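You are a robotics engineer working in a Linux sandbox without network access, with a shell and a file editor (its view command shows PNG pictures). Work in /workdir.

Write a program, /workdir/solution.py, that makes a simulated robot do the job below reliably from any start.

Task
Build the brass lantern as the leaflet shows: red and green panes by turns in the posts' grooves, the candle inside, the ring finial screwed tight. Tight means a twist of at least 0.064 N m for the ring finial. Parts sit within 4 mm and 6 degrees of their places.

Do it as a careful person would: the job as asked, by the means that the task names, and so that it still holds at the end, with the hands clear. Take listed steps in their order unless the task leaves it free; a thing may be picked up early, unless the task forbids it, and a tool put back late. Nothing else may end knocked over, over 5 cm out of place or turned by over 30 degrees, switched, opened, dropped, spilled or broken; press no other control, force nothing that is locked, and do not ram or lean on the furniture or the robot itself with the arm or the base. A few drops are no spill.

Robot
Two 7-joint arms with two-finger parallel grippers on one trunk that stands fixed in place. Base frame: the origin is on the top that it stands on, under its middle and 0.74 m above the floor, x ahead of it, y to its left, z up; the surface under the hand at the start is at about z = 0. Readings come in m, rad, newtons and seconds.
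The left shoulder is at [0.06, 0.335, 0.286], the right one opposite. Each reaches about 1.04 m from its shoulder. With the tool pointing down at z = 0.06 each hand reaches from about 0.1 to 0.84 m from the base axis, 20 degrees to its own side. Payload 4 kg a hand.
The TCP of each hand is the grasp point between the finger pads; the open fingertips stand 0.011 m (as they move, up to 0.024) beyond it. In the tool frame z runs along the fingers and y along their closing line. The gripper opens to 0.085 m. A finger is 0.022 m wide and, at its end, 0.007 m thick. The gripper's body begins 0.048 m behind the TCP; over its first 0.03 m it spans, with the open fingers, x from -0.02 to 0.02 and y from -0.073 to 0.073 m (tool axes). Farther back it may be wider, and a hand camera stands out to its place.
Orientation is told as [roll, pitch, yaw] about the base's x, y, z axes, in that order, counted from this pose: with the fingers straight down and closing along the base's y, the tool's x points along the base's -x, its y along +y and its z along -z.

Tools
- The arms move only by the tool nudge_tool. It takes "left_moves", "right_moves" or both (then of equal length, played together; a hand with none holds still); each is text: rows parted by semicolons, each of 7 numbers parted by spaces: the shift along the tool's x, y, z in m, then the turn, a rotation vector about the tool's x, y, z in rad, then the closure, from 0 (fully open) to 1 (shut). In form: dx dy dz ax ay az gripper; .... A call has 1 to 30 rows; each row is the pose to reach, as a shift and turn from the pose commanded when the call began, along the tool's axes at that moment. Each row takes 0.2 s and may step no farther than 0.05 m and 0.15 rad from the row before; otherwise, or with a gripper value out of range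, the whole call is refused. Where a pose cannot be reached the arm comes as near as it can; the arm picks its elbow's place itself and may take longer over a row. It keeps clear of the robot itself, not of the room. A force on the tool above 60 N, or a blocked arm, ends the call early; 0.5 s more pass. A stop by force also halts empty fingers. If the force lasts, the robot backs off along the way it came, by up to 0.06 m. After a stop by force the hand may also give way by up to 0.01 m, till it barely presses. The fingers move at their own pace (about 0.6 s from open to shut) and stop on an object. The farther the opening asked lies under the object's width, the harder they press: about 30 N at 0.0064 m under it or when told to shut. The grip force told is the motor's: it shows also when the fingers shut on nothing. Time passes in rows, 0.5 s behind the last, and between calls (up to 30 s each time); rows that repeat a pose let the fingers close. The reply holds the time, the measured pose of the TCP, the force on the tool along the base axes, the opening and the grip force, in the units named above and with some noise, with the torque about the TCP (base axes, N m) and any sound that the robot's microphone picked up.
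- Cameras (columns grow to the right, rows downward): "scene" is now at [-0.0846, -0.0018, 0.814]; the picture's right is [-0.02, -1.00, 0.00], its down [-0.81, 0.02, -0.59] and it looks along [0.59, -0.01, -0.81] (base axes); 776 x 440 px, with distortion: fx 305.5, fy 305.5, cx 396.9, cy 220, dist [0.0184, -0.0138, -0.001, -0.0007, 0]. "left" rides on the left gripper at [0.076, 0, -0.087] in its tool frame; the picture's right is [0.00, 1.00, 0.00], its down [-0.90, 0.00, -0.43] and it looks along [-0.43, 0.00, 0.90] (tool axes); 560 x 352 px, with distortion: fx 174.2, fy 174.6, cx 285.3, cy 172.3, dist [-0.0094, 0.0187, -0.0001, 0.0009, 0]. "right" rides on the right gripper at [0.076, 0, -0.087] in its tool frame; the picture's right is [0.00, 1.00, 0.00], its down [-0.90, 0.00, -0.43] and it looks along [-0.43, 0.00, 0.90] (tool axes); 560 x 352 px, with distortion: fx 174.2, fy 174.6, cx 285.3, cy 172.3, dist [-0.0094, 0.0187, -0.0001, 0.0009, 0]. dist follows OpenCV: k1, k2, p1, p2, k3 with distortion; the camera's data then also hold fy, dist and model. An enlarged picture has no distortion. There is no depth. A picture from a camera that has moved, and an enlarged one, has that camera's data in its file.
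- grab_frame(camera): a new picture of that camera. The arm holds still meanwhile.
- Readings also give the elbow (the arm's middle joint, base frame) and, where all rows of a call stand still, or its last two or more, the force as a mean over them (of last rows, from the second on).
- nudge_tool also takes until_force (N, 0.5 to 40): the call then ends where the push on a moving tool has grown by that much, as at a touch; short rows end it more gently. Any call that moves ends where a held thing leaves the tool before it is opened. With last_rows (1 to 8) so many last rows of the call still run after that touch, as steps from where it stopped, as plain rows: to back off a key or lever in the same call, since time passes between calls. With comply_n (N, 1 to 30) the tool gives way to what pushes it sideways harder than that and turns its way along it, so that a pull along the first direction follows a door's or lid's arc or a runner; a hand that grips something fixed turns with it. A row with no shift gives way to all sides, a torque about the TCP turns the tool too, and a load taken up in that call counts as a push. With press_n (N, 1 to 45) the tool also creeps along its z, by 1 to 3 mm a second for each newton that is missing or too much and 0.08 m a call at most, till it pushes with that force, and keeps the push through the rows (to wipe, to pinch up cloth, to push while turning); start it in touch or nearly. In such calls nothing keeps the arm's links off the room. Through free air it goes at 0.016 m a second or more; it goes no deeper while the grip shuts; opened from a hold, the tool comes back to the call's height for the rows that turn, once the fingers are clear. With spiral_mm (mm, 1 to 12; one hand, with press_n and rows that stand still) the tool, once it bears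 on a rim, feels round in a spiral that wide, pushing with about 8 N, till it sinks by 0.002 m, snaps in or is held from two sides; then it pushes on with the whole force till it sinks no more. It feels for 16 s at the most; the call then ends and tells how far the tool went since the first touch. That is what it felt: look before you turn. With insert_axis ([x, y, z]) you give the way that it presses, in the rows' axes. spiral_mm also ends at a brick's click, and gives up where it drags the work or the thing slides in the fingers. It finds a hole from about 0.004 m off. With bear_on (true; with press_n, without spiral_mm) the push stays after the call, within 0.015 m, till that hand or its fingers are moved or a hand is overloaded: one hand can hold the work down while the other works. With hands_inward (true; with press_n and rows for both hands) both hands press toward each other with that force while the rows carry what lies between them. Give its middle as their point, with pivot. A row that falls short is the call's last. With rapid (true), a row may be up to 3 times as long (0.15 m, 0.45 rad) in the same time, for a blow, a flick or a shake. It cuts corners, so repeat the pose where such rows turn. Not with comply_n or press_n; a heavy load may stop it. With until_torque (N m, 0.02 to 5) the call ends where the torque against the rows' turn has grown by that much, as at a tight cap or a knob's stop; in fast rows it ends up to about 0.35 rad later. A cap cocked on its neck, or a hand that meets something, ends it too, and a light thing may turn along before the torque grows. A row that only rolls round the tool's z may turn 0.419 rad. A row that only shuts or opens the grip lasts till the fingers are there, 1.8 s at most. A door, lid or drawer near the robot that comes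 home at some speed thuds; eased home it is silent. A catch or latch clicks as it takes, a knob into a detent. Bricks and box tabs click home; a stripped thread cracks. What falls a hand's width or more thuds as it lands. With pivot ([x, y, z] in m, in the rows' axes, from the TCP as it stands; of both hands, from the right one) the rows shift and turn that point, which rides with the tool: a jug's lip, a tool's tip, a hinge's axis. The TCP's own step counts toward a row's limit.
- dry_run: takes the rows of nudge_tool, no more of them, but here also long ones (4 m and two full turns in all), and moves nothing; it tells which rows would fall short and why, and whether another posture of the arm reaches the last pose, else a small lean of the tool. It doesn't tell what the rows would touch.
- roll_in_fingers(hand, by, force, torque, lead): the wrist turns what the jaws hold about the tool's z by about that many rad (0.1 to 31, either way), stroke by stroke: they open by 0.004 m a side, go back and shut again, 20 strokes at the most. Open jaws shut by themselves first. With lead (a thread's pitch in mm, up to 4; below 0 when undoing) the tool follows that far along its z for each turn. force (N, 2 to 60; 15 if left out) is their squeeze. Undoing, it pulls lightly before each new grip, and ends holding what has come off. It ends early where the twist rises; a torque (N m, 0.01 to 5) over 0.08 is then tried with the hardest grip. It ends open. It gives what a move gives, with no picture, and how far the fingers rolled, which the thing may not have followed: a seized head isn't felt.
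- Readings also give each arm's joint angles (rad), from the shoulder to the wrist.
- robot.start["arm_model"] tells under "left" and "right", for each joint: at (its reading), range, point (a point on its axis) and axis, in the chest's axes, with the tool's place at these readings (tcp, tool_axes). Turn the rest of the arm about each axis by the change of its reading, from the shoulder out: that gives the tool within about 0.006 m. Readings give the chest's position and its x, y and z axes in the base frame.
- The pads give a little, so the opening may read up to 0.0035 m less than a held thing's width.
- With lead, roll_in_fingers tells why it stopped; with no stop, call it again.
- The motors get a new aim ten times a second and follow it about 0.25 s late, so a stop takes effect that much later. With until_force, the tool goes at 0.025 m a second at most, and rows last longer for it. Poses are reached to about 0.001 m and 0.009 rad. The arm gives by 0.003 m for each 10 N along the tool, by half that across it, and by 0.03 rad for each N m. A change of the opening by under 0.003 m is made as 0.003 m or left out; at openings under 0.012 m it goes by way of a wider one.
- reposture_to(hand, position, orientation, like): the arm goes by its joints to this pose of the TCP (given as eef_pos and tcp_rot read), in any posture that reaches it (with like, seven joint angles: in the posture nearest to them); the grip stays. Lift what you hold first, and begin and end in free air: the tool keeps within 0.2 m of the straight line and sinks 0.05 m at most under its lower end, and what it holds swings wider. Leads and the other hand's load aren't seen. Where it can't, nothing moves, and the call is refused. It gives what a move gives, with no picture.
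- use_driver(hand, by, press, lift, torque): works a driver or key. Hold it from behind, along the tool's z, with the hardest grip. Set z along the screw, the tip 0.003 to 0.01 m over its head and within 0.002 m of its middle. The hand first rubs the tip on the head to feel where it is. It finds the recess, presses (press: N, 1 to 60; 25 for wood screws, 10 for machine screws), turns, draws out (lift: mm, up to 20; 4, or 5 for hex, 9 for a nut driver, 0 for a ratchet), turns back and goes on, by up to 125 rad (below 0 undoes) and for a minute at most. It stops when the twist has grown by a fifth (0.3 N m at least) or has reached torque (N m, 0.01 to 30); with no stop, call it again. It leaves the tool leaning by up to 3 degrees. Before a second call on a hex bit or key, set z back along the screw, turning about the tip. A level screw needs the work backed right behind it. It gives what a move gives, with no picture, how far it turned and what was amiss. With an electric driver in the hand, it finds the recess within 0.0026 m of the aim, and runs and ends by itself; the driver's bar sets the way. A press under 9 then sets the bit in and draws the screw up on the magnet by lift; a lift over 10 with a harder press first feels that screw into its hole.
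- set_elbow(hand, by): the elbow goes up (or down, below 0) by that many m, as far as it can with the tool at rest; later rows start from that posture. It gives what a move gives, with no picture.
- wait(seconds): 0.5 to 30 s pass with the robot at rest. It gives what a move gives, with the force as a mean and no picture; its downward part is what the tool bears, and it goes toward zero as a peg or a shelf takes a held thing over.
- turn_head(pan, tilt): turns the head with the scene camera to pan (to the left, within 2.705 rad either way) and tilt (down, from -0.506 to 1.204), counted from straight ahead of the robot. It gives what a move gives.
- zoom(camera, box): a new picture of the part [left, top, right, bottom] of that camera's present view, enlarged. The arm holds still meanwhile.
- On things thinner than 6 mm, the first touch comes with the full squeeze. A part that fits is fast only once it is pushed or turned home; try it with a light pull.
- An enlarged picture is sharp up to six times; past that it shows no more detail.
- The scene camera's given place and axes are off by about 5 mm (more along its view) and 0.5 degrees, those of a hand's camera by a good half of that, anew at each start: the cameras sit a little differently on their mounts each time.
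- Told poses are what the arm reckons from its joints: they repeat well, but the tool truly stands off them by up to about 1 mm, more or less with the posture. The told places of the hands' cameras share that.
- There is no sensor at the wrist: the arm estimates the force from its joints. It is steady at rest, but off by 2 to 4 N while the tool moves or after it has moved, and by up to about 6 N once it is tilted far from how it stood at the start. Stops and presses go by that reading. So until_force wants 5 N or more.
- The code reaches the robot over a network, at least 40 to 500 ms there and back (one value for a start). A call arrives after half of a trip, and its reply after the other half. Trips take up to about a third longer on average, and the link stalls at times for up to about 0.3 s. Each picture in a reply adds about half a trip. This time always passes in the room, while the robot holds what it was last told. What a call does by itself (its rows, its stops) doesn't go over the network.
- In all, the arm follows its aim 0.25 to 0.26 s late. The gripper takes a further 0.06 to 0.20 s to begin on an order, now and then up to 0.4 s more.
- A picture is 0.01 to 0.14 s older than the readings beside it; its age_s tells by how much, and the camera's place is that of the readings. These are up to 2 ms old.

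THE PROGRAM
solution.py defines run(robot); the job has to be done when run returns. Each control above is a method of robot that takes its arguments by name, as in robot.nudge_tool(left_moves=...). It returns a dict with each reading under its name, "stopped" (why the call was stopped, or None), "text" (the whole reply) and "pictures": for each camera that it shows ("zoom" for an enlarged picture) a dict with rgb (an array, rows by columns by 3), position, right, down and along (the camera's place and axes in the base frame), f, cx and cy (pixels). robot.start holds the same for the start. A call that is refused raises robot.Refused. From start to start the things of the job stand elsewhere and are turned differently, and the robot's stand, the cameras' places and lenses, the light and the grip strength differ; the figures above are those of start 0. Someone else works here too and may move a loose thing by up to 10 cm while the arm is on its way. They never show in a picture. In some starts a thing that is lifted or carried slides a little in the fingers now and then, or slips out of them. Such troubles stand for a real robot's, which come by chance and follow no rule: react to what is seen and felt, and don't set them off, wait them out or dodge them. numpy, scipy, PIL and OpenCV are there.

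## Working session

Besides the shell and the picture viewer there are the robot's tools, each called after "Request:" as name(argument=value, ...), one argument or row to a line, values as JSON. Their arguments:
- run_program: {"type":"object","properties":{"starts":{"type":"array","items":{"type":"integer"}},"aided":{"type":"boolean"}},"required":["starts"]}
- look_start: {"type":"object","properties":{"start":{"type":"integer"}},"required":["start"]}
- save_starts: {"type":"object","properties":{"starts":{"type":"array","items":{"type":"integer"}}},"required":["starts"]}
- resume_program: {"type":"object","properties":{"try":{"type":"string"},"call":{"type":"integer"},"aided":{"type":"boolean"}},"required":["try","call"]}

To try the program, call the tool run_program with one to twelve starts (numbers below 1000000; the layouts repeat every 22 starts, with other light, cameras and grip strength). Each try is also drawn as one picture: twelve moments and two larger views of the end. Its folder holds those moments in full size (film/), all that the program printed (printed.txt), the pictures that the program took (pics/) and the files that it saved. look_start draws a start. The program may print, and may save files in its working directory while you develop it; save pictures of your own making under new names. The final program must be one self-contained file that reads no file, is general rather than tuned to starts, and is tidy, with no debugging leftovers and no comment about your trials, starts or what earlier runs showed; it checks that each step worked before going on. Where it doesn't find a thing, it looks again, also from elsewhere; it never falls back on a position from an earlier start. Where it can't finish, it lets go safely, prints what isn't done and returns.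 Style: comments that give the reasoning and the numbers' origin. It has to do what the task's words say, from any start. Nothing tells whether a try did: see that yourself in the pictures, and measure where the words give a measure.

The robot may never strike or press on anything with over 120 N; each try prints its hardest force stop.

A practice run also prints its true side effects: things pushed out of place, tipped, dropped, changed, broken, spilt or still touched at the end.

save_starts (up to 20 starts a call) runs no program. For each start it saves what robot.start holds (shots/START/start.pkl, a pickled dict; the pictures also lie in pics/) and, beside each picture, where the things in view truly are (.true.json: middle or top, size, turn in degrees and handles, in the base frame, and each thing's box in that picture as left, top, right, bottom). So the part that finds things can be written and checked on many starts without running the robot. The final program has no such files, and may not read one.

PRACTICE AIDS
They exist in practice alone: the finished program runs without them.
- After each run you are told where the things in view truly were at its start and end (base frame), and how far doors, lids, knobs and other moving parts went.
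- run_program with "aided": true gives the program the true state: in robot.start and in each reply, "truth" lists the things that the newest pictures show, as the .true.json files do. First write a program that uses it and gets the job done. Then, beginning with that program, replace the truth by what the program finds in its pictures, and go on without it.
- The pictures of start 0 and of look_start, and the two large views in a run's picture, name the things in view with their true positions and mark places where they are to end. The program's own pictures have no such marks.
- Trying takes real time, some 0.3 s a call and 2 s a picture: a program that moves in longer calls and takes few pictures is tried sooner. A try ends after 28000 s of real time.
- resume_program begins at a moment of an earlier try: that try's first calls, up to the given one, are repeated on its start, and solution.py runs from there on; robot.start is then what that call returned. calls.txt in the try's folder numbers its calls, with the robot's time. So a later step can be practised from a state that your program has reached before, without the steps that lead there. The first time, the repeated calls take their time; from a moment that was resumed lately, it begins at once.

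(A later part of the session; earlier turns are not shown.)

```bash
cd /workdir; cat dev/src/a_head.py dev/src/b_shapes.py
```

```text
"""Builds the brass lantern: cup, candle, six posts, six panes, crown, roof, ring finial.

Every part is found by matching an edge model of it in the hand cameras' pictures, and is fetched
by the hand that reaches both it and its seat best. Before a part goes in, one picture shows both
the part in the fingers and its seat, so that slips in the grip and the arm's own errors drop out.
It then goes in by feel, and another picture checks that it sits. After any trouble the hands let
go, the work is looked over, the part is looked for anew and the step is done again.

Lengths are in m, except in the parts' drawings, which are in mm. A pose is a 4 x 4 matrix.
"""
from collections import Counter
from contextlib import suppress
from functools import cache
from itertools import product

import cv2
import numpy as np
from numpy.linalg import inv, norm
from scipy.optimize import least_squares
from scipy.spatial import ConvexHull
from scipy.spatial.transform import Rotation

MM = 1e-3
PI = np.pi
SIXTH = PI / 3
UP = np.array([0.0, 0.0, 1.0])


class Trouble(Exception):
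    """A step did not work; the message says how."""


class OutOfReach(Trouble):
    """The arm stopped short of its aim."""

    def __init__(self, hand):
        super().__init__(f"the {hand.name} hand cannot reach its aim")
        self.hand = hand


class Mishap(Trouble):
    """Something fell, stuck or was bumped, so what is already built may have suffered."""


class Slip(Mishap):
    """A part fell out of the fingers over that place."""

    def __init__(self, part, place):
        super().__init__(f"the {part.name} slipped out of the fingers")
        self.part, self.place = part, place


# ---------------------------------------------------------------------------------- geometry

def pose(place=(0, 0, 0), rotation=(0, 0, 0)):
    T = np.eye(4)
    T[:3, :3] = cv2.Rodrigues(np.array(rotation, float))[0]
    T[:3, 3] = place
    return T


def turn(angle):
    return pose(rotation=(0, 0, angle))


def lift(height):
    return pose((0, 0, height))


def raised(T, other):
    """The pose lifted to the other's height, if it is lower than that."""
    return lift(max(other[2, 3] - T[2, 3], 0)) @ T


def apply(T, points):
    return np.asarray(points, float) @ T[:3, :3].T + T[:3, 3]


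def unit(v):
    return v / np.maximum(norm(v, axis=-1, keepdims=True), 1e-12)


def wrap(angle, period=2 * PI):
    return (angle + period / 2) % period - period / 2


def rotation_of(T):
    return Rotation.from_matrix(T[:3, :3]).as_rotvec()


def yaw_of(T):
    return np.arctan2(T[1, 0], T[0, 0])


def tilt_of(T):
    return np.arccos(np.clip(T[2, 2], -1, 1))


def swing(a, b):
    """The shortest rotation vector that takes direction a to direction b."""
    axis = np.cross(a, b)
    return unit(axis) * np.arctan2(norm(axis), np.dot(a, b))


def grid(reach, step, axes=((1, 0, 0), (0, 1, 0))):
    """Shifts on a grid along two axes, up to `reach` (one figure or one for each) either way."""
    a, b = (np.arange(-int(r / step), int(r / step) + 1) * step for r in np.broadcast_to(reach, 2))
    return np.array(list(product(a, b))) @ np.array(axes, float)


# ------------------------------------------------------------------------------------ shapes

def ring(radius, z, corners=16):
    a = np.arange(corners) * 2 * PI / corners
    return np.column_stack([radius * np.cos(a), radius * np.sin(a), np.full(corners, z)])


def hexagon(apothem, z):
    return ring(apothem / np.cos(PI / 6), z, 6)


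def rectangle(half_x, half_y, z, x=0.0):
    return np.array([[x + half_x, half_y, z], [x - half_x, half_y, z],
                     [x - half_x, -half_y, z], [x + half_x, -half_y, z]], float)


def level(outline, z):
    return np.column_stack([outline, np.full(len(outline), z)])


class Shape:
    """Points along a thing's edges, and convex solids that tell which of them are hidden.

    It is drawn in mm. An edge point with a bulge lies on the axis of a round surface of that
    radius and stands for the surface's outline, wherever that is seen from.
    """

    def __init__(self, name="", colour="brass", step=2.0, period=2 * PI):
        self.name, self.colour, self.step = name, colour, step
        self.period = period  # the least turn about z that leaves it alike; 0 for round things
        self.points, self.tangents = np.zeros((0, 3)), np.zeros((0, 3))
        self.bulges, self.solids, self.corners = np.zeros(0), [], np.zeros((0, 3))

    def add(self, points, tangents, bulge=0.0):
        self.points = np.vstack([self.points, points * MM])
        self.tangents = np.vstack([self.tangents, unit(np.broadcast_to(tangents, points.shape))])
        self.bulges = np.r_[self.bulges, np.full(len(points), bulge * MM)]

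    def lines(self, starts, ends, bulge=0.0, step=None):
        for a, b in zip(np.array(starts, float), np.array(ends, float)):
            n = max(1, round(norm(b - a) / (step or self.step)))
            self.add(a + np.outer(np.arange(n) + 0.5, b - a) / n, b - a, bulge)

    def loops(self, *outlines, step=None):
        for outline in outlines:
            self.lines(outline, np.roll(outline, -1, 0), step=step)

    def circle(self, radius, z):
        points = ring(radius, z, round(2 * PI * radius / self.step))
        self.add(points, np.cross(UP, points))

    def barrel(self, radius, bottom, top):
        for side in (-radius, radius):
            self.lines([(0, 0, bottom)], [(0, 0, top)], side)

    def solid(self, outlines, hole=None):
        def faces(rings):
            return np.unique(ConvexHull(np.vstack(rings) * MM).equations.round(7), axis=0)
        self.solids.append((faces(outlines), faces(hole) if hole else None))
        self.corners = np.vstack([self.corners, np.vstack(outlines) * MM])

    @property
    def middle(self):
        return (self.corners.min(0) + self.corners.max(0)) / 2

    @property
    def top(self):
        return UP * self.corners[:, 2].max()

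    def outline(self, eye):
        """The edge points as they lie for an eye at that place."""
        if not self.bulges.any():
            return self.points
        side = np.cross(self.tangents, eye - self.points)
        distance = norm(side, axis=1, keepdims=True) + 1e-9
        side, bulges = side / distance, self.bulges[:, None]
        k = np.clip(bulges / distance, -0.99, 0.99)
        return self.points + bulges * (side * np.sqrt(1 - k * k) + np.cross(side, self.tangents) * k)

    def hides(self, points, eye):
        """Which of the points have one of the solids between them and the eye."""
        length = norm(eye - points, axis=1)
        rays = (eye - points) / length[:, None]

        def span(faces, grow):
            slope = rays @ faces[:, :3].T
            slope[np.abs(slope) < 1e-9] = 1e-9
            t = (grow - points @ faces[:, :3].T - faces[:, 3]) / slope
            return (np.where(slope < 0, t, 0).max(1, initial=0),
                    np.minimum(np.where(slope > 0, t, np.inf).min(1), length))

        hidden = np.zeros(len(points), bool)
        for faces, hole in self.solids:
            # Solids shrink by 0.1 mm so as not to hide their own edges.
            enter, leave = span(faces, -1e-4)
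            hit = leave > enter
            if hole is not None and hit.any():
                hole_enter, hole_leave = span(hole, 1e-4)
                hit &= (hole_enter > enter) | (hole_leave < leave)
            hidden |= hit
        return hidden

    def clearance(self, points):
        """About how near the nearest of the points comes to the solids; below 0 inside one."""
        return min((points @ faces[:, :3].T + faces[:, 3]).max(1).min() for faces, _ in self.solids)


# The parts' sizes were measured in close pictures, to about 0.3 mm. Each stands on its origin.

def draw_base():
    s = Shape("base", period=SIXTH)
    s.loops(hexagon(71.15, 7.6), hexagon(67.05, 12))
    s.solid([hexagon(71.15, 2), hexagon(71.15, 7.6), hexagon(67.05, 12)])
    s.solid([hexagon(57.95, 12), hexagon(57.95, 25.8)], [hexagon(49.45, 0), hexagon(49.45, 40)])
    for k in range(6):
        corner, side = turn(k * SIXTH), turn((k + 0.5) * SIXTH)
        mouth, outside = ([apply(corner, rectangle(half, half, z, 62)) for z in heights]
                          for half, heights in ((5.6, (0, 26, 40)), (8.17, (12, 26))))
        s.loops(mouth[1])
        s.lines(outside[1][[1, 3, 3]], outside[1][[0, 2, 0]])
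        s.solid(outside, mouth)
        for apothem in (57.95, 49.45):
            s.lines(apply(side, [(apothem, -20, 26)]), apply(side, [(apothem, 20, 26)]))
    s.circle(18.95, 20)
    s.circle(16.6, 20)
    s.solid([ring(18.95, 12), ring(18.95, 20)], [ring(16.9, 0), ring(16.9, 40)])
    return s


def draw_cup():
    s = Shape("cup", step=1.5, period=0)
    s.circle(15, 28.3)
    s.circle(12.1, 28.3)
    s.circle(15, 0.5)
    s.barrel(15, 1, 28)
    s.solid([ring(15, 0), ring(15, 28.3)])
    return s


def draw_mouth():
    """The cup's inner rim, which alone tells its top from its foot."""
    s = Shape("cup", step=1, period=0)
    s.circle(12.1, 28.3)
    return s


def draw_candle():
    s = Shape("candle", "wax", step=1.5, period=0)
    s.circle(10.5, 61.5)
    s.circle(10.5, 0)
    s.barrel(10.5, 0, 61.5)
    s.solid([ring(10.5, 0), ring(10.5, 61.5)])
    for side in (-0.8, 0.8):  # the wick has many points, as it alone tells the top from the foot
        s.lines([(0, 0, 62.5)], [(0, 0, 67)], side, step=0.25)
    return s


def draw_post():
    """The flat back faces +x, the two grooves lie 60 degrees to either side of -x."""
    s = Shape("post")
    half = np.array([(6.45, 2.05), (1.5, 6.8), (-1.65, 12.2), (-2.55, 11.5), (0.55, 6.25),
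                     (-5.75, 2.75), (-8.7, 8.0), (-9.6, 7.4), (-6.75, 2.2)])
    section = np.vstack([half, half[::-1] * (1, -1)])
    s.loops(level(section, 117), step=0.8)
    s.loops(level(section, 13), rectangle(4.5, 4.5, 1), step=1.5)
    s.lines(rectangle(4.5, 4.5, 1), rectangle(4.5, 4.5, 13))
    upright = section[[0, 2, 7, 10, 15, 17]]
    s.lines(level(upright, 13), level(upright, 117), step=5)
    for piece in ([0, 1, 4, 5, 8, 9, 12, 13, 16, 17], [1, 2, 3, 4], [5, 6, 7, 8],
                  [9, 10, 11, 12], [13, 14, 15, 16]):
        s.solid([level(section[piece], 13), level(section[piece], 117)])
    s.solid([rectangle(4.5, 4.5, 0), rectangle(4.5, 4.5, 13)])
    return s


def draw_rod():
    """A post as it looks from afar, whichever way it faces."""
    s = Shape("post", step=4, period=0)
    s.circle(9.5, 117)
    s.barrel(9.5, 13, 117)
    s.barrel(5, 0, 13)
    s.solid([ring(9.5, 13), ring(9.5, 117)])
    s.solid([ring(5, 0), ring(5, 13)])
    return s


def draw_pane(colour, close):
    """It is 50 wide along x, 3 thick and 100 tall, with its corners cut by 2.

    Close over it the camera sees it edge on. Then only the short edges at its corners tell
    where it is along its width, so they get many points.
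    """
    s = Shape(colour + " pane", colour, period=PI)
    plates = [rectangle(half, 1.5, z) for half, z in ((23, 0), (25, 2), (25, 98), (23, 100))]
    s.loops(plates[0], plates[3], step=1.5)
    for below, above in zip(plates, plates[1:]):
        s.lines(below, above, step=4)
    if close:
        for plate in (plates[1], plates[3]):
            ends = plate * (1, 0.6, 1)
            s.lines(ends[[0, 1]], ends[[3, 2]], step=0.06)
    s.solid(plates)
    return s


def draw_crown():
    s = Shape("crown", step=3, period=SIXTH)
    s.loops(hexagon(65.5, 0), hexagon(64.7, 14), hexagon(40, 14), hexagon(40, 27.3),
            hexagon(38, 27.3), hexagon(30, 14))
    s.solid([hexagon(65.5, 0), hexagon(64.7, 14)], [hexagon(30, -5), hexagon(30, 40)])
    s.solid([hexagon(40, 14), hexagon(40, 27.3)], [hexagon(38, -5), hexagon(38, 40)])
    return s


def draw_roof():
    s = Shape("roof", period=SIXTH)
    slopes = [hexagon(41, 26), hexagon(38, 36), hexagon(12, 57.5)]
    knob = [hexagon(11.1, 57.5), hexagon(11.1, 74)]
    s.loops(*slopes, knob[1])
    s.lines(slopes[1], slopes[2])
    s.lines(*knob)
    s.solid([hexagon(41, 14)] + slopes)
    s.solid(knob)
    s.solid([hexagon(36, 0), hexagon(36, 14)])
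    s.solid([ring(3, 74), ring(3, 86)])
    return s


def draw_finial(with_ring):
    """The ring helps to spot it; the body alone is round and simpler to measure."""
    s = Shape("finial", step=1, period=PI * with_ring)
    s.circle(8.9, 0)
    s.barrel(8.9, 0, 11)
    s.circle(13.9, 14)
    s.circle(13.9, 26)
    s.barrel(13.9, 14, 26)
    s.solid([ring(8.9, 0), ring(8.9, 11)])
    s.solid([ring(8.9, 11), ring(13.9, 14), ring(13.9, 26), ring(6, 32)])
    if with_ring:
        hoop = ring(1, 0, 48)[:, [2, 0, 1]]
        for side in (-1.85, 1.85):
            s.add(10.8 * hoop + (0, 0, 41), np.cross((1, 0, 0), hoop), side)
        s.solid([ring(12.6, x)[:, [2, 0, 1]] + (0, 0, 41) for x in (-0.1, 0.1)],
                [ring(9, x)[:, [2, 0, 1]] + (0, 0, 41) for x in (-1, 1)])
    return s


def draw_holder():
    """What a post leaves behind on the tray, from the post's origin."""
    s = Shape("holder")
    s.solid([rectangle(8.5, 8.5, z) for z in (0, 13)])
    return s


def draw_top(name, colour, outline, period):
    """Only the top of a thing, for things whose sides are too faint to find them by."""
    s = Shape(name, colour, period=period)
    s.loops(outline)
    s.solid([outline, outline - UP])
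    return s


def finger_reach(opening):
    """How far the fingertips stand beyond the TCP: 11 mm when open, 24 mm when shut."""
    return 0.024 - 0.013 * (opening / 0.085) ** 2


@cache
def draw_fingers(opening_mm):
    """In the tool's frame: the pads and the links behind them."""
    s = Shape()
    tip, inner = finger_reach(opening_mm * MM) / MM, opening_mm / 2
    for side in (-1, 1):
        s.solid([rectangle(11, 3.5, z) + (0, side * (inner + 3.5), 0) for z in (tip - 38, tip)])
        s.solid([rectangle(14, half, z) + (0, side * (inner + 4 + half), 0)
                 for half, z in ((4, tip - 30), (14, -48))])
    return s


def draw_wrist():
    """In the tool's frame: the gripper's body, the camera and the arm up to the wrist joint."""
    s = Shape()
    s.solid([rectangle(20, 73, z) for z in (-78, -48)])
    s.solid([ring(48, z) for z in (-350, -78)])
    s.solid([rectangle(33, 28, z, 73) for z in (-125, -70)])
    return s


BASE, CUP, CANDLE, POST = draw_base(), draw_cup(), draw_candle(), draw_post()
CROWN, ROOF, FINIAL = draw_crown(), draw_roof(), draw_finial(False)
ROD, MOUTH, HOLDER, WRIST = draw_rod(), draw_mouth(), draw_holder(), draw_wrist()
PANES = {colour: draw_pane(colour, True) for colour in ("red", "green")}
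```

```bash
cd /workdir; cat dev/src/c_vision.py dev/src/d_hand.py
```

```text
# ------------------------------------------------------------------------------------ seeing

class View:
    """An enlarged picture (these have no distortion) with its camera's pose."""

    BINS = 8  # directions of edges that the search tells apart

    def __init__(self, picture, fix=np.eye(4)):
        self.rgb, self.f = picture["rgb"], picture["f"]
        self.centre = np.array([picture["cx"], picture["cy"]])
        self.size = np.array(self.rgb.shape[1::-1])
        axes = np.array([picture["right"], picture["down"], picture["along"]]).T
        self.told = pose(picture["position"], Rotation.from_matrix(axes).as_rotvec())
        self.T = self.told @ fix
        self.blockers = []  # (shape, pose) of what may stand before the thing looked for
        self.fresh = np.ones(self.rgb.shape[:2], np.uint8)  # 0 on edges that are accounted for
        self.cache = {}

    def pixels(self, points):
        """Where points in the camera's frame show."""
        return self.centre + self.f * points[..., :2] / np.maximum(points[..., 2:], 1e-3)

    def project(self, points):
        return self.pixels(apply(inv(self.T), points))

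    def shows(self, pixels):
        return ((pixels > 3) & (pixels < self.size - 4)).all(-1)

    def sample(self, image, pixels):
        u, v = np.moveaxis(np.clip(pixels + 0.5, 0, self.size - 1).astype(int), -1, 0)
        return image[v, u] * self.shows(pixels)

    def gradients(self, blur):
        """Of each colour, relative to the brightness there, so that shade does not matter.

        Differences of hue count double: they part brass from wood, and shadows have none.
        """
        if blur not in self.cache:
            image = self.rgb.astype(np.float32)
            light = cv2.GaussianBlur(image.mean(2), (0, 0), 3 * blur)[..., None] + 40
            image = cv2.GaussianBlur(image, (0, 0), blur)
            image = 2 * image - image.mean(2, keepdims=True)
            self.cache[blur] = [cv2.Sobel(image, -1, k, 1 - k, scale=blur / 8) / light for k in (1, 0)]
        return self.cache[blur]

    @staticmethod
    def contrast(gx, gy, normals):
        """The square of the gradient across an edge, less what runs along it."""
        nx, ny = normals[..., :1], normals[..., 1:]
        across, along = ((gx * nx + gy * ny) ** 2).sum(-1), ((gy * nx - gx * ny) ** 2).sum(-1)
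        return np.maximum(across - 2 * along, 0)

    @staticmethod
    def belief(contrast):
        """0 to 1; wood grain stays well under a gradient of 0.08, true edges lie over it."""
        return contrast / (contrast + 0.08 ** 2)

    def edge_maps(self, spread):
        """For each direction, how well an edge shows within `spread` pixels."""
        if ("edges", spread) not in self.cache:
            gx, gy = self.gradients(1 if spread < 5 else 2)
            disc = cv2.getStructuringElement(cv2.MORPH_ELLIPSE, (spread | 1, spread | 1))
            maps = []
            for angle in np.arange(self.BINS) * PI / self.BINS:
                normal = np.array([np.cos(angle), np.sin(angle)], np.float32)
                edges = cv2.dilate(self.belief(self.contrast(gx, gy, normal)), disc)
                maps.append(cv2.GaussianBlur(edges, (0, 0), 0.3 * spread))
            self.cache["edges", spread] = np.array(maps)
        return self.cache["edges", spread]

    def paint(self, colour):
        """0 to 1 for each pixel: has it that colour? The picture's median, wood, sets the balance."""
        if colour not in self.cache:
            r, g, b = np.log(cv2.GaussianBlur(self.rgb.astype(np.float32), (0, 0), 0.8) + 6).transpose(2, 0, 1)
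            wood = max(np.median((r + g) / 2 - b), 0.2)
            yellow, red, light = (r + g) / 2 - b - wood, r - g - np.median(r - g), g - np.median(g)
            shades = {"brass": yellow / 0.4 - 0.5, "red": red / 0.3 - 0.5, "green": -red / 0.25 - 0.6,
                      "wax": np.minimum(-yellow / wood / 0.3 - 1.3, light / 0.3 + 1)}
            self.cache.update({name: np.clip(shade, 0, 1) for name, shade in shades.items()})
        return self.cache[colour]

    def count_glare(self, colour):
        """A pane that lies flat may mirror a lamp; what is white then counts as nearly its colour."""
        if colour in PANES:
            self.paint(colour)[(self.paint("wax") == 1) & (self.rgb.min(2) > 200)] = 0.7

    def ignore(self, shape, T):
        """Wipes a known thing's colour out, so that it is not taken for another. Brass may pass for red."""
        outline = cv2.convexHull(self.project(apply(T, shape.corners)).round().astype(np.int32))
        for colour in ("brass", "red", "wax") if shape.colour == "brass" else (shape.colour,):
            cv2.fillConvexPoly(self.paint(colour), outline, 0)

    def explain(self, shape, T):
        """Uses up a known thing's edges, to 2.5 mm either side. Only panes let others show through."""
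        _, points, _ = self.edges(shape, inv(self.T) @ T)
        for (u, v), depth in zip(self.pixels(points), points[:, 2]):
            cv2.circle(self.fresh, (round(u), round(v)), round(0.0025 * self.f / depth), 0, -1)
        if shape.colour not in PANES:
            self.blockers.append((shape, T))

    def tint(self, colour):
        """For each pixel, how much of the colour there is within 3 pixels of it."""
        return cv2.dilate(self.paint(colour), np.ones((7, 7)))

    def edges(self, shape, T):
        """The edge points in sight of a shape posed at T in the camera's frame.

        Gives their numbers, their places in that frame and their normals in the picture.
        """
        eye = inv(T)[:3, 3]
        own = shape.outline(eye)
        points = apply(T, own)
        pixels = self.pixels(points)
        run = self.pixels(points + 1e-4 * shape.tangents @ T[:3, :3].T) - pixels
        # An edge seen nearly end on (under a quarter of its length) has no direction to speak of.
        seen = (points[:, 2] > 0.02) & self.shows(pixels) & (norm(run, axis=1) * points[:, 2] > 0.25e-4 * self.f)
        seen[seen] = ~shape.hides(own[seen], eye)
        for other, place in self.blockers:
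            to_other = inv(place) @ self.T
            seen[seen] = ~other.hides(apply(to_other, points[seen]), to_other[:3, 3])
        return np.flatnonzero(seen), points[seen], unit(run[seen])[:, ::-1] * (-1, 1)


def match(view, shape, T, shifts, grain, coloured):
    """How well the shape fits the picture at T moved by each of the shifts, to within `grain`."""
    to_camera = inv(view.T)
    middle = shifts.mean(0)
    seen_at = to_camera @ pose(middle) @ T
    _, points, normals = view.edges(shape, seen_at)
    if len(points) < 12:
        return np.full(len(shifts), np.nan)
    every = len(points) // 150 + 1
    points, normals = points[::every], normals[::every]
    scale = view.f / np.median(points[:, 2])
    pixels = view.pixels(points + ((shifts - middle) @ to_camera[:3, :3].T)[:, None])
    u, v = np.moveaxis(np.clip(pixels + 0.5, 0, view.size - 1).astype(int), -1, 0)
    bins = np.round(np.arctan2(normals[:, 1], normals[:, 0]) / PI * view.BINS).astype(int) % view.BINS
    score = (view.edge_maps(max(2, round(grain * scale)))[bins, v, u] * view.fresh[v, u]).mean(1)
    if coloured:
        # The colour should lie just inside the outline and not just outside it.
        beside = np.vstack([normals, -normals]) * 1.2 * grain * scale
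        far = 2 * np.vstack([points, points])
        far[:, :2] += beside * far[:, 2:] / view.f
        inside = shape.hides(apply(inv(seen_at), far), inv(seen_at)[:3, 3])
        paint = view.sample(view.paint(shape.colour), np.hstack([pixels, pixels]) + beside)
        # A thing seen edge on has next to no inside; then its colour on the outline counts instead.
        on_outline = view.sample(view.paint(shape.colour), pixels).mean(1)
        within = (paint[:, inside].sum(1) + 10 * on_outline) / (inside.sum() + 10)
        score = (score + within - paint[:, ~inside].sum(1) / max((~inside).sum(), 1)) / 2
    return score


def agreement(views, shape, T, grain):
    """How well the shape's edges and colour fit all the pictures at T."""
    return np.nan_to_num([match(view, shape, T, np.zeros((1, 3)), grain, True) for view in views]).mean()


def search(views, shape, poses, shifts, grain, count=4, coloured=0.0):
    """The best few distinct poses, as (score, pose), among all the poses with all the shifts.

    With `coloured` the shape's colour counts, and must show on that share of its outline in each picture.
    """
    found, tints = [], [(view, view.tint(shape.colour)) for view in views if coloured]
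    for T in poses:
        live = shifts
        for (view, tint), (count_of_marks, least) in product(tints, ((3, 0.4 * coloured), (15, coloured))):
            marks = apply(T, shape.points[::len(shape.points) // count_of_marks])
            live = live[view.sample(tint, view.project(marks + live[:, None])).mean(1) > least]
        # Which edges are in sight is worked out anew for each square of 6 cm.
        squares = np.round(live / 0.06) @ (1, 100, 10000)
        for square in np.unique(squares):
            near = live[squares == square]
            scores = np.nan_to_num([match(view, shape, T, near, grain, coloured) for view in views]).mean(0)
            found += [(scores[k], pose(near[k]) @ T) for k in np.argsort(-scores)[:6]]
    best = []
    for score, T in sorted(found, key=lambda f: -f[0]):
        if all(mismatch(shape, T, other) > 2 * grain for _, other in best):
            best.append((score, T))
            if len(best) == count:
                break
    return best


def alike(shape, T, like):
    """Of the poses that leave the shape where T has it, the one turned most like `like`."""
    between = inv(T) @ like
    angle = np.arctan2(between[1, 0] - between[0, 1], between[0, 0] + between[1, 1])
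    return T @ turn(angle - wrap(angle, shape.period) if shape.period else angle)


def mismatch(shape, A, B):
    """How far the farthest corner of the shape moves between two poses."""
    return norm(apply(alike(shape, A, B), shape.corners) - apply(B, shape.corners), axis=1).max()


def fit(views, shape, model, sigma, widths, x=None):
    """Draws the shape's edges onto the pictures' edges; gives the unknowns and a score of 0 to 1.

    model(x, view) is the shape's pose in that camera's frame, sigma how far each unknown may be
    from 0. Each edge point is pulled by all edges across it, weighted by a bell whose width (mm)
    shrinks step by step, so that no single wrong edge decides.
    """
    sigma = np.array(sigma, float)
    x = np.zeros(len(sigma)) if x is None else x
    score = 0.0
    for width in widths:
        slopes, offsets, beliefs = [], [], []
        for view in views:
            numbers, points, normals = view.edges(shape, model(x, view))
            if len(numbers) < 6:
                continue
            pixels = view.pixels(points)
            bell = max(width * MM * view.f / np.median(points[:, 2]), 0.9)
            moved = [model(x + 1e-3 * step, view) for step in np.diag(sigma)]
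            slopes.append(np.column_stack([
                ((view.pixels(apply(T, shape.outline(inv(T)[:3, 3])[numbers])) - pixels) * normals).sum(1)
                for T in moved]) * 1e3 / bell)
            across = np.linspace(-3, 3, 25)
            u, v = np.moveaxis(pixels[:, None] + bell * across[:, None] * normals[:, None], -1, 0).astype("f")
            gx, gy = (cv2.remap(g, u, v, cv2.INTER_LINEAR)
                      for g in view.gradients(max(1, 2 ** round(np.log2(bell / 4)))))
            g = np.sqrt(view.contrast(gx, gy, normals[:, None]))
            before, here, after = g[:, :-2], g[:, 1:-1], g[:, 2:]
            apex = 0.5 * (before - after) / np.minimum(before - 2 * here + after, -1e-9)
            offsets.append(across[1:-1] + np.clip(apex, -0.5, 0.5) * (across[1] - across[0]))
            beliefs.append(((here > before) & (here >= after)) * view.belief(here ** 2))
        if not slopes:
            return x, 0.0
        slopes, offsets, beliefs = np.vstack(slopes), np.vstack(offsets), np.vstack(beliefs)
        step = np.zeros(len(x))
        for _ in range(8):
            pull = beliefs * np.exp(-0.5 * (offsets - (slopes @ step)[:, None]) ** 2)
            support = pull.sum(1)
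            pull /= (support + 0.15)[:, None]  # 0.15 stands for "this edge does not show"
            pull *= min(1, 40 / len(pull))  # neighbours err alike, so all count as 40 at most
            step = np.linalg.solve(slopes.T @ (slopes * pull.sum(1)[:, None]) + np.eye(len(x)),
                                   slopes.T @ (pull * offsets).sum(1) - x / sigma)
        x = x + step * sigma
        score = np.minimum(support, 1).mean()
    return x, score


def refine(views, shape, T, sigma, widths=(1, 0.7, 0.5, 0.4, 0.3), frame=None, start=None):
    """Fits a pose near T; sigma holds three shifts and three turns, along and about the frame's axes."""
    frame = pose(T[:3, 3]) if frame is None else frame
    inner = inv(frame) @ T
    cameras = {view: inv(view.T) @ frame for view in views}
    x = None
    if start is not None:
        moved = inv(frame) @ start @ inv(inner)
        x = np.r_[moved[:3, 3], rotation_of(moved)]
    x, score = fit(views, shape, lambda x, view: cameras[view] @ pose(x[:3], x[3:]) @ inner, sigma, widths, x)
    return score, frame @ pose(x[:3], x[3:]) @ inner


def locate(views, shape, T, poses, shifts, sigma, frame=None):
    """Searches close pictures round T to 1.5 mm, fits the best few finds and gives the best one."""
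    fits = [refine(views, shape, T, sigma, frame=frame, start=alike(shape, find, T))
            for _, find in search(views, shape, poses, shifts, 0.0015)]
    return max(fits, key=lambda f: f[0])


# ------------------------------------------------------------------------------------- hands

DOWN = np.diag([-1.0, 1.0, -1.0, 1.0])  # the tool's axes at roll, pitch and yaw 0
OPEN = 0.085
PITCH = 0.001  # of the finial's thread


def tool(place, yaw, lean=(0, 0, 0)):
    """The tool pointing down, turned by `yaw`, then leant over by a level rotation vector."""
    return pose(place, lean) @ turn(yaw) @ DOWN


def split(T):
    lean = swing(UP, -T[:3, 2])
    return T[:3, 3], yaw_of(pose(rotation=-lean) @ T @ DOWN), lean


class Load:
    """What a hand holds: the part, its pose in the tool's frame, and where it can be put back."""

    def __init__(self, part, held, width, source):
        self.part, self.held, self.width, self.source = part, held, width, source
        self.makeshift = False  # whether it was taken as it had fallen, not by one of its usual grasps


class Hand:
    """One arm with its gripper and its camera."""

    def __init__(self, robot, name):
        self.robot, self.name = robot, name
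        self.side = 1 if name == "left" else -1
        self.shoulder = np.array([0.06, 0.335 * self.side, 0.286])
        self.fix = np.eye(4)     # from the camera's told pose to its true one
        self.mount = np.eye(4)   # the camera's told pose on the tool
        self.offset = np.eye(4)  # from the tool's readings to the frame in which the camera's place is told
        self.pairs = []          # (the tool's reading, the camera's told pose) at each picture
        self.opening = OPEN
        self.load = None
        self.skyline = 0.13      # the top of the tallest thing on its ways: at first the posts
        self.read(robot.start)
        self.lens = View(robot.grab_frame(camera=name)["pictures"][name])
        self.relate(self.lens)

    def read(self, reply):
        rotation = Rotation.from_euler("xyz", reply[self.name + "_tcp_rot"]).as_rotvec()
        self.reading = pose(reply[self.name + "_eef_pos"], rotation) @ DOWN
        self.T = self.offset @ self.reading
        self.width = reply[self.name + "_grip_width"]
        self.joints = reply[self.name + "_joint angles"]
        return reply

    def relate(self, view):
        """Notes where the tool stands at a picture.

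        The camera's told place differs from the tool's reading by its mount, which turns with the
        tool, and by a level offset of about 1.5 mm, which does not. Least squares over all pictures
        tell the two apart; a weak pull to zero keeps the offset there until the tool has turned.
        """
        self.pairs.append((self.reading, view.told))
        factors = [np.hstack([told[:3, :3], np.eye(3, 2)]) for _, told in self.pairs] + [0.1 * np.eye(2, 5, 3)]
        gaps = [(told - reading)[:3, 3] for reading, told in self.pairs] + [np.zeros(2)]
        x = np.linalg.lstsq(np.vstack(factors), np.concatenate(gaps), rcond=None)[0]
        rotation = rotation_of(np.mean([inv(reading) @ told for reading, told in self.pairs], 0))
        self.mount, self.offset = pose(rotation=rotation) @ pose(x[:3]), pose((*x[3:], 0))
        view.tool = self.T = view.told @ inv(self.mount)

    def easiest_yaw(self, T):
        """The last joint is in the middle of its range where the camera faces nearly away from the shoulder."""
        return np.arctan2(*(T[:3, 3] - self.shoulder)[1::-1]) + 2.87 * self.side

    def winding(self, T):
        """How far the last joint is turned at that pose (it can go 3.05 rad either way), and the yaw unwrapped."""
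        yaw, middle = split(T)[1], self.easiest_yaw(T)
        return wrap(yaw - middle), middle + wrap(yaw - middle)

    def rows(self, steps):
        """The steps as the robot takes them. Past half a turn, the rotation vectors go on growing."""
        rows, last = [], np.zeros(3)
        for D in steps:
            short = rotation_of(D)
            last = min((short, short - 2 * PI * unit(short)), key=lambda rotation: norm(rotation - last))
            rows.append((*D[:3, 3], *last, 1 - self.opening / OPEN))
        return {self.name + "_moves": ";".join(" ".join(f"{value:.5f}" for value in row) for row in rows)}

    def send(self, steps, **options):
        reply = self.read(self.robot.nudge_tool(**self.rows(steps), **options))
        if self.load and self.width < self.load.width / 2:
            load, self.load = self.load, None
            raise Slip(load.part, apply(self.T @ load.held, load.part.shape.middle))
        if any("out of reach" in key for key in reply):
            raise OutOfReach(self)
        return reply

    def path(self, poses, pace, rest=0, turning=0.14):
        """Rows along straight lines through the poses, turning the way that the wrist can go."""
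        rows, last = [], self.T
        for T in poses:
            a, b = (np.r_[split(P)[0], self.winding(P)[1], split(P)[2]] for P in (last, T))
            d = b - a
            n = int(max(norm(d[:3]) / pace, (abs(d[3]) + norm(d[4:])) / turning) + 0.999)
            rows += [tool(x[:3], x[3], x[4:]) for x in np.linspace(a, b, n + 1)[1:]] + [T] * rest
            last = T
        return rows

    def go(self, *poses, pace=0.045):
        rows, start = self.path(poses, pace) or [self.T], self.T
        for k in range(0, len(rows), 30):
            stopped = self.send([inv(start) @ T for T in rows[k:k + 30]])["stopped"]
            if stopped:
                raise Mishap(f"the {self.name} hand was stopped: {stopped}")
            start = rows[k:k + 30][-1]

    def stretch(self, T):
        """From the shoulder to the wrist, which lies 0.31 m behind the TCP; the arm spans 0.735 m."""
        return apply(T, (0, 0, -0.31)) - self.shoulder

    def bend(self, T):
        """The angle between the tool and the forearm, with the elbow up; the wrist bends to 2.04 rad.

        The upper arm is 0.421 m long, the forearm 0.314 m.
        """
        arm = self.stretch(T)
        droop = np.arccos(np.clip((arm @ arm + 0.314 ** 2 - 0.421 ** 2) / (2 * 0.314 * norm(arm)), -1, 1))
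        forearm = apply(pose(rotation=droop * unit(np.cross(UP, arm))), arm)
        return norm(swing(forearm, T[:3, 2]))

    def strain(self, T):
        """How awkward a pose is; it grows steeply near the end of the wrist's or the arm's range."""
        winding, length = abs(self.winding(T)[0]), norm(self.stretch(T))
        beyond = 5 * (winding - 2.55), 10 * (self.bend(T) - 1.8), 40 * (length - 0.71), 40 * (0.32 - length)
        return 0.05 * winding + abs(length - 0.53) + np.maximum(beyond, 0).sum()

    def drawn_in(self, T):
        """The pose moved level toward the shoulder as far as need be to leave 2.5 cm of reach."""
        arm = self.stretch(T)
        excess = norm(arm[:2]) - np.sqrt(max(0.71 ** 2 - arm[2] ** 2, 0.1))
        return pose(-max(excess, 0) * unit(arm * (1, 1, 0))) @ T

    def climb(self, T, height):
        """The way up from a pose: clear of its place, then upright, then inward if the arm is too short."""
        place, yaw, lean = split(T)
        way = []
        if norm(lean) > 0.15:
            rise = np.clip(height - place[2], 0, 0.1) * UP
            way = [tool(place + 0.4 * rise, yaw, 0.8 * lean)]  # rising alone would bend the wrist further
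            T = tool(place + rise, yaw)
            way.append(T)
        top = raised(T, lift(height))
        arm = self.stretch(T)
        room = np.sqrt(max(0.725 ** 2 - norm(arm[:2]) ** 2, 0)) - arm[2]
        return way + [lift(np.clip(room, 0, top[2, 3] - T[2, 3])) @ T, self.drawn_in(top)]

    def arch(self, start, end):
        """Up, across with the fingertips or their load 3 cm above everything, and down."""
        hang = apply(self.load.held, self.load.part.shape.corners)[:, 2].max() if self.load else 0
        height = max(self.skyline + max(hang, 0.04) + 0.03, end[2, 3])
        return self.climb(start, height) + self.climb(end, height)[::-1] + [end]

    def travel(self, T, opening=None, wary=False):
        """Goes to the pose in an arch; if wary, the way down goes by feel, with 15 N since turns upset the reading."""
        self.opening = self.opening if opening is None else opening
        way = self.arch(self.T, T)
        top = len(way) - wary * len(self.climb(T, 0))
        self.go(*way[:top])
        if wary and self.feel(*way[top:], force=15, pace=0.012):
            raise Trouble(f"the {self.name} hand met something on its way down")

    def withdraw(self):
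        """Draws the open fingers back from what they were at, by 4 cm or as far as the arm can."""
        if self.T[2, 3] < self.skyline + 0.08:
            with suppress(OutOfReach):
                self.go(self.T @ lift(-0.04))

    def unwind(self):
        """Rises and goes by its joints to an easy posture, in which the camera looks back over the table."""
        with suppress(OutOfReach):
            self.go(*self.climb(self.T, 0.36))
        if self.T[2, 3] > self.skyline + 0.1:  # such a move may sink by 5 cm
            self.read(self.robot.reposture_to(hand=self.name, position=[0.5, 0.38 * self.side, 0.36],
                                              orientation=[0, 0, PI], like=[0, 0.4, 0, 1.3, 0, 1.4, 0]))

    def reaches(self, *poses):
        """Whether the arm could travel to the poses one after the other."""
        way = [T for a, b in zip((self.T,) + poses, poses) for T in self.arch(a, b)]
        reply = self.robot.dry_run(**self.rows([inv(self.T) @ T for T in self.path(way, 1, turning=1.2)]))
        return "every row is in reach" in reply["text"]

    def feel(self, *poses, force=7, pace=0.003):
        """Moves slowly through the poses; tells whether it touched something on the way.

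        The force reading is off by up to 4 N in motion, hence the 7 N. The arm lags, so it rests
        for a row at each pose.
        """
        length = sum(norm((b - a)[:3, 3]) for a, b in zip((self.T,) + poses, poses))
        rows = self.path(poses, max(pace, length / (30 - 3 * len(poses))), rest=1)
        return bool(self.send([inv(self.T) @ T for T in rows], until_force=force)["stopped"])

    def feel_round(self):
        """Presses lightly on a rim and circles until the load sinks in."""
        self.send([np.eye(4)] * 3, press_n=8, spiral_mm=3, insert_axis=(-self.T[2, :3]).tolist())

    def roll(self, turns):
        """Screws what is between the fingers, and ends open and unwound; tells whether the twist rose."""
        self.load = None
        reply = self.read(self.robot.roll_in_fingers(hand=self.name, by=2 * PI * turns, force=15, torque=0.1,
                                                     lead=np.sign(turns) * PITCH / MM))
        self.opening = max(self.width, 0.042)
        self.send([turn(angle) for angle in np.linspace(0, self.joints[6], 10)])
        return bool(reply["stopped"])

    def grip(self, opening):
        self.opening, self.load = opening, None
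        self.send([np.eye(4)])

    def look(self, points, margin=0.01):
        """An enlarged picture that takes in the points; its .tool is where the tool then stands."""
        lens = self.lens
        seen = apply(inv(self.T @ self.mount @ self.fix), np.atleast_2d(points))
        pixels, border = lens.pixels(seen), lens.f * margin / max(seen[:, 2].min(), 0.05)
        low, high = pixels.min(0) - border, pixels.max(0) + border
        half = lens.size * np.clip(((high - low) / lens.size).max(), 1 / 6, 0.98) / 2
        middle = np.clip((low + high) / 2, half, lens.size - half)
        box = [round(value) for value in (*(middle - half), *(middle + half))]
        view = View(self.robot.zoom(camera=self.name, box=box)["pictures"]["zoom"], self.fix)
        self.relate(view)
        view.blockers = [(draw_fingers(round(self.width / MM)), view.tool)]
        return view
```

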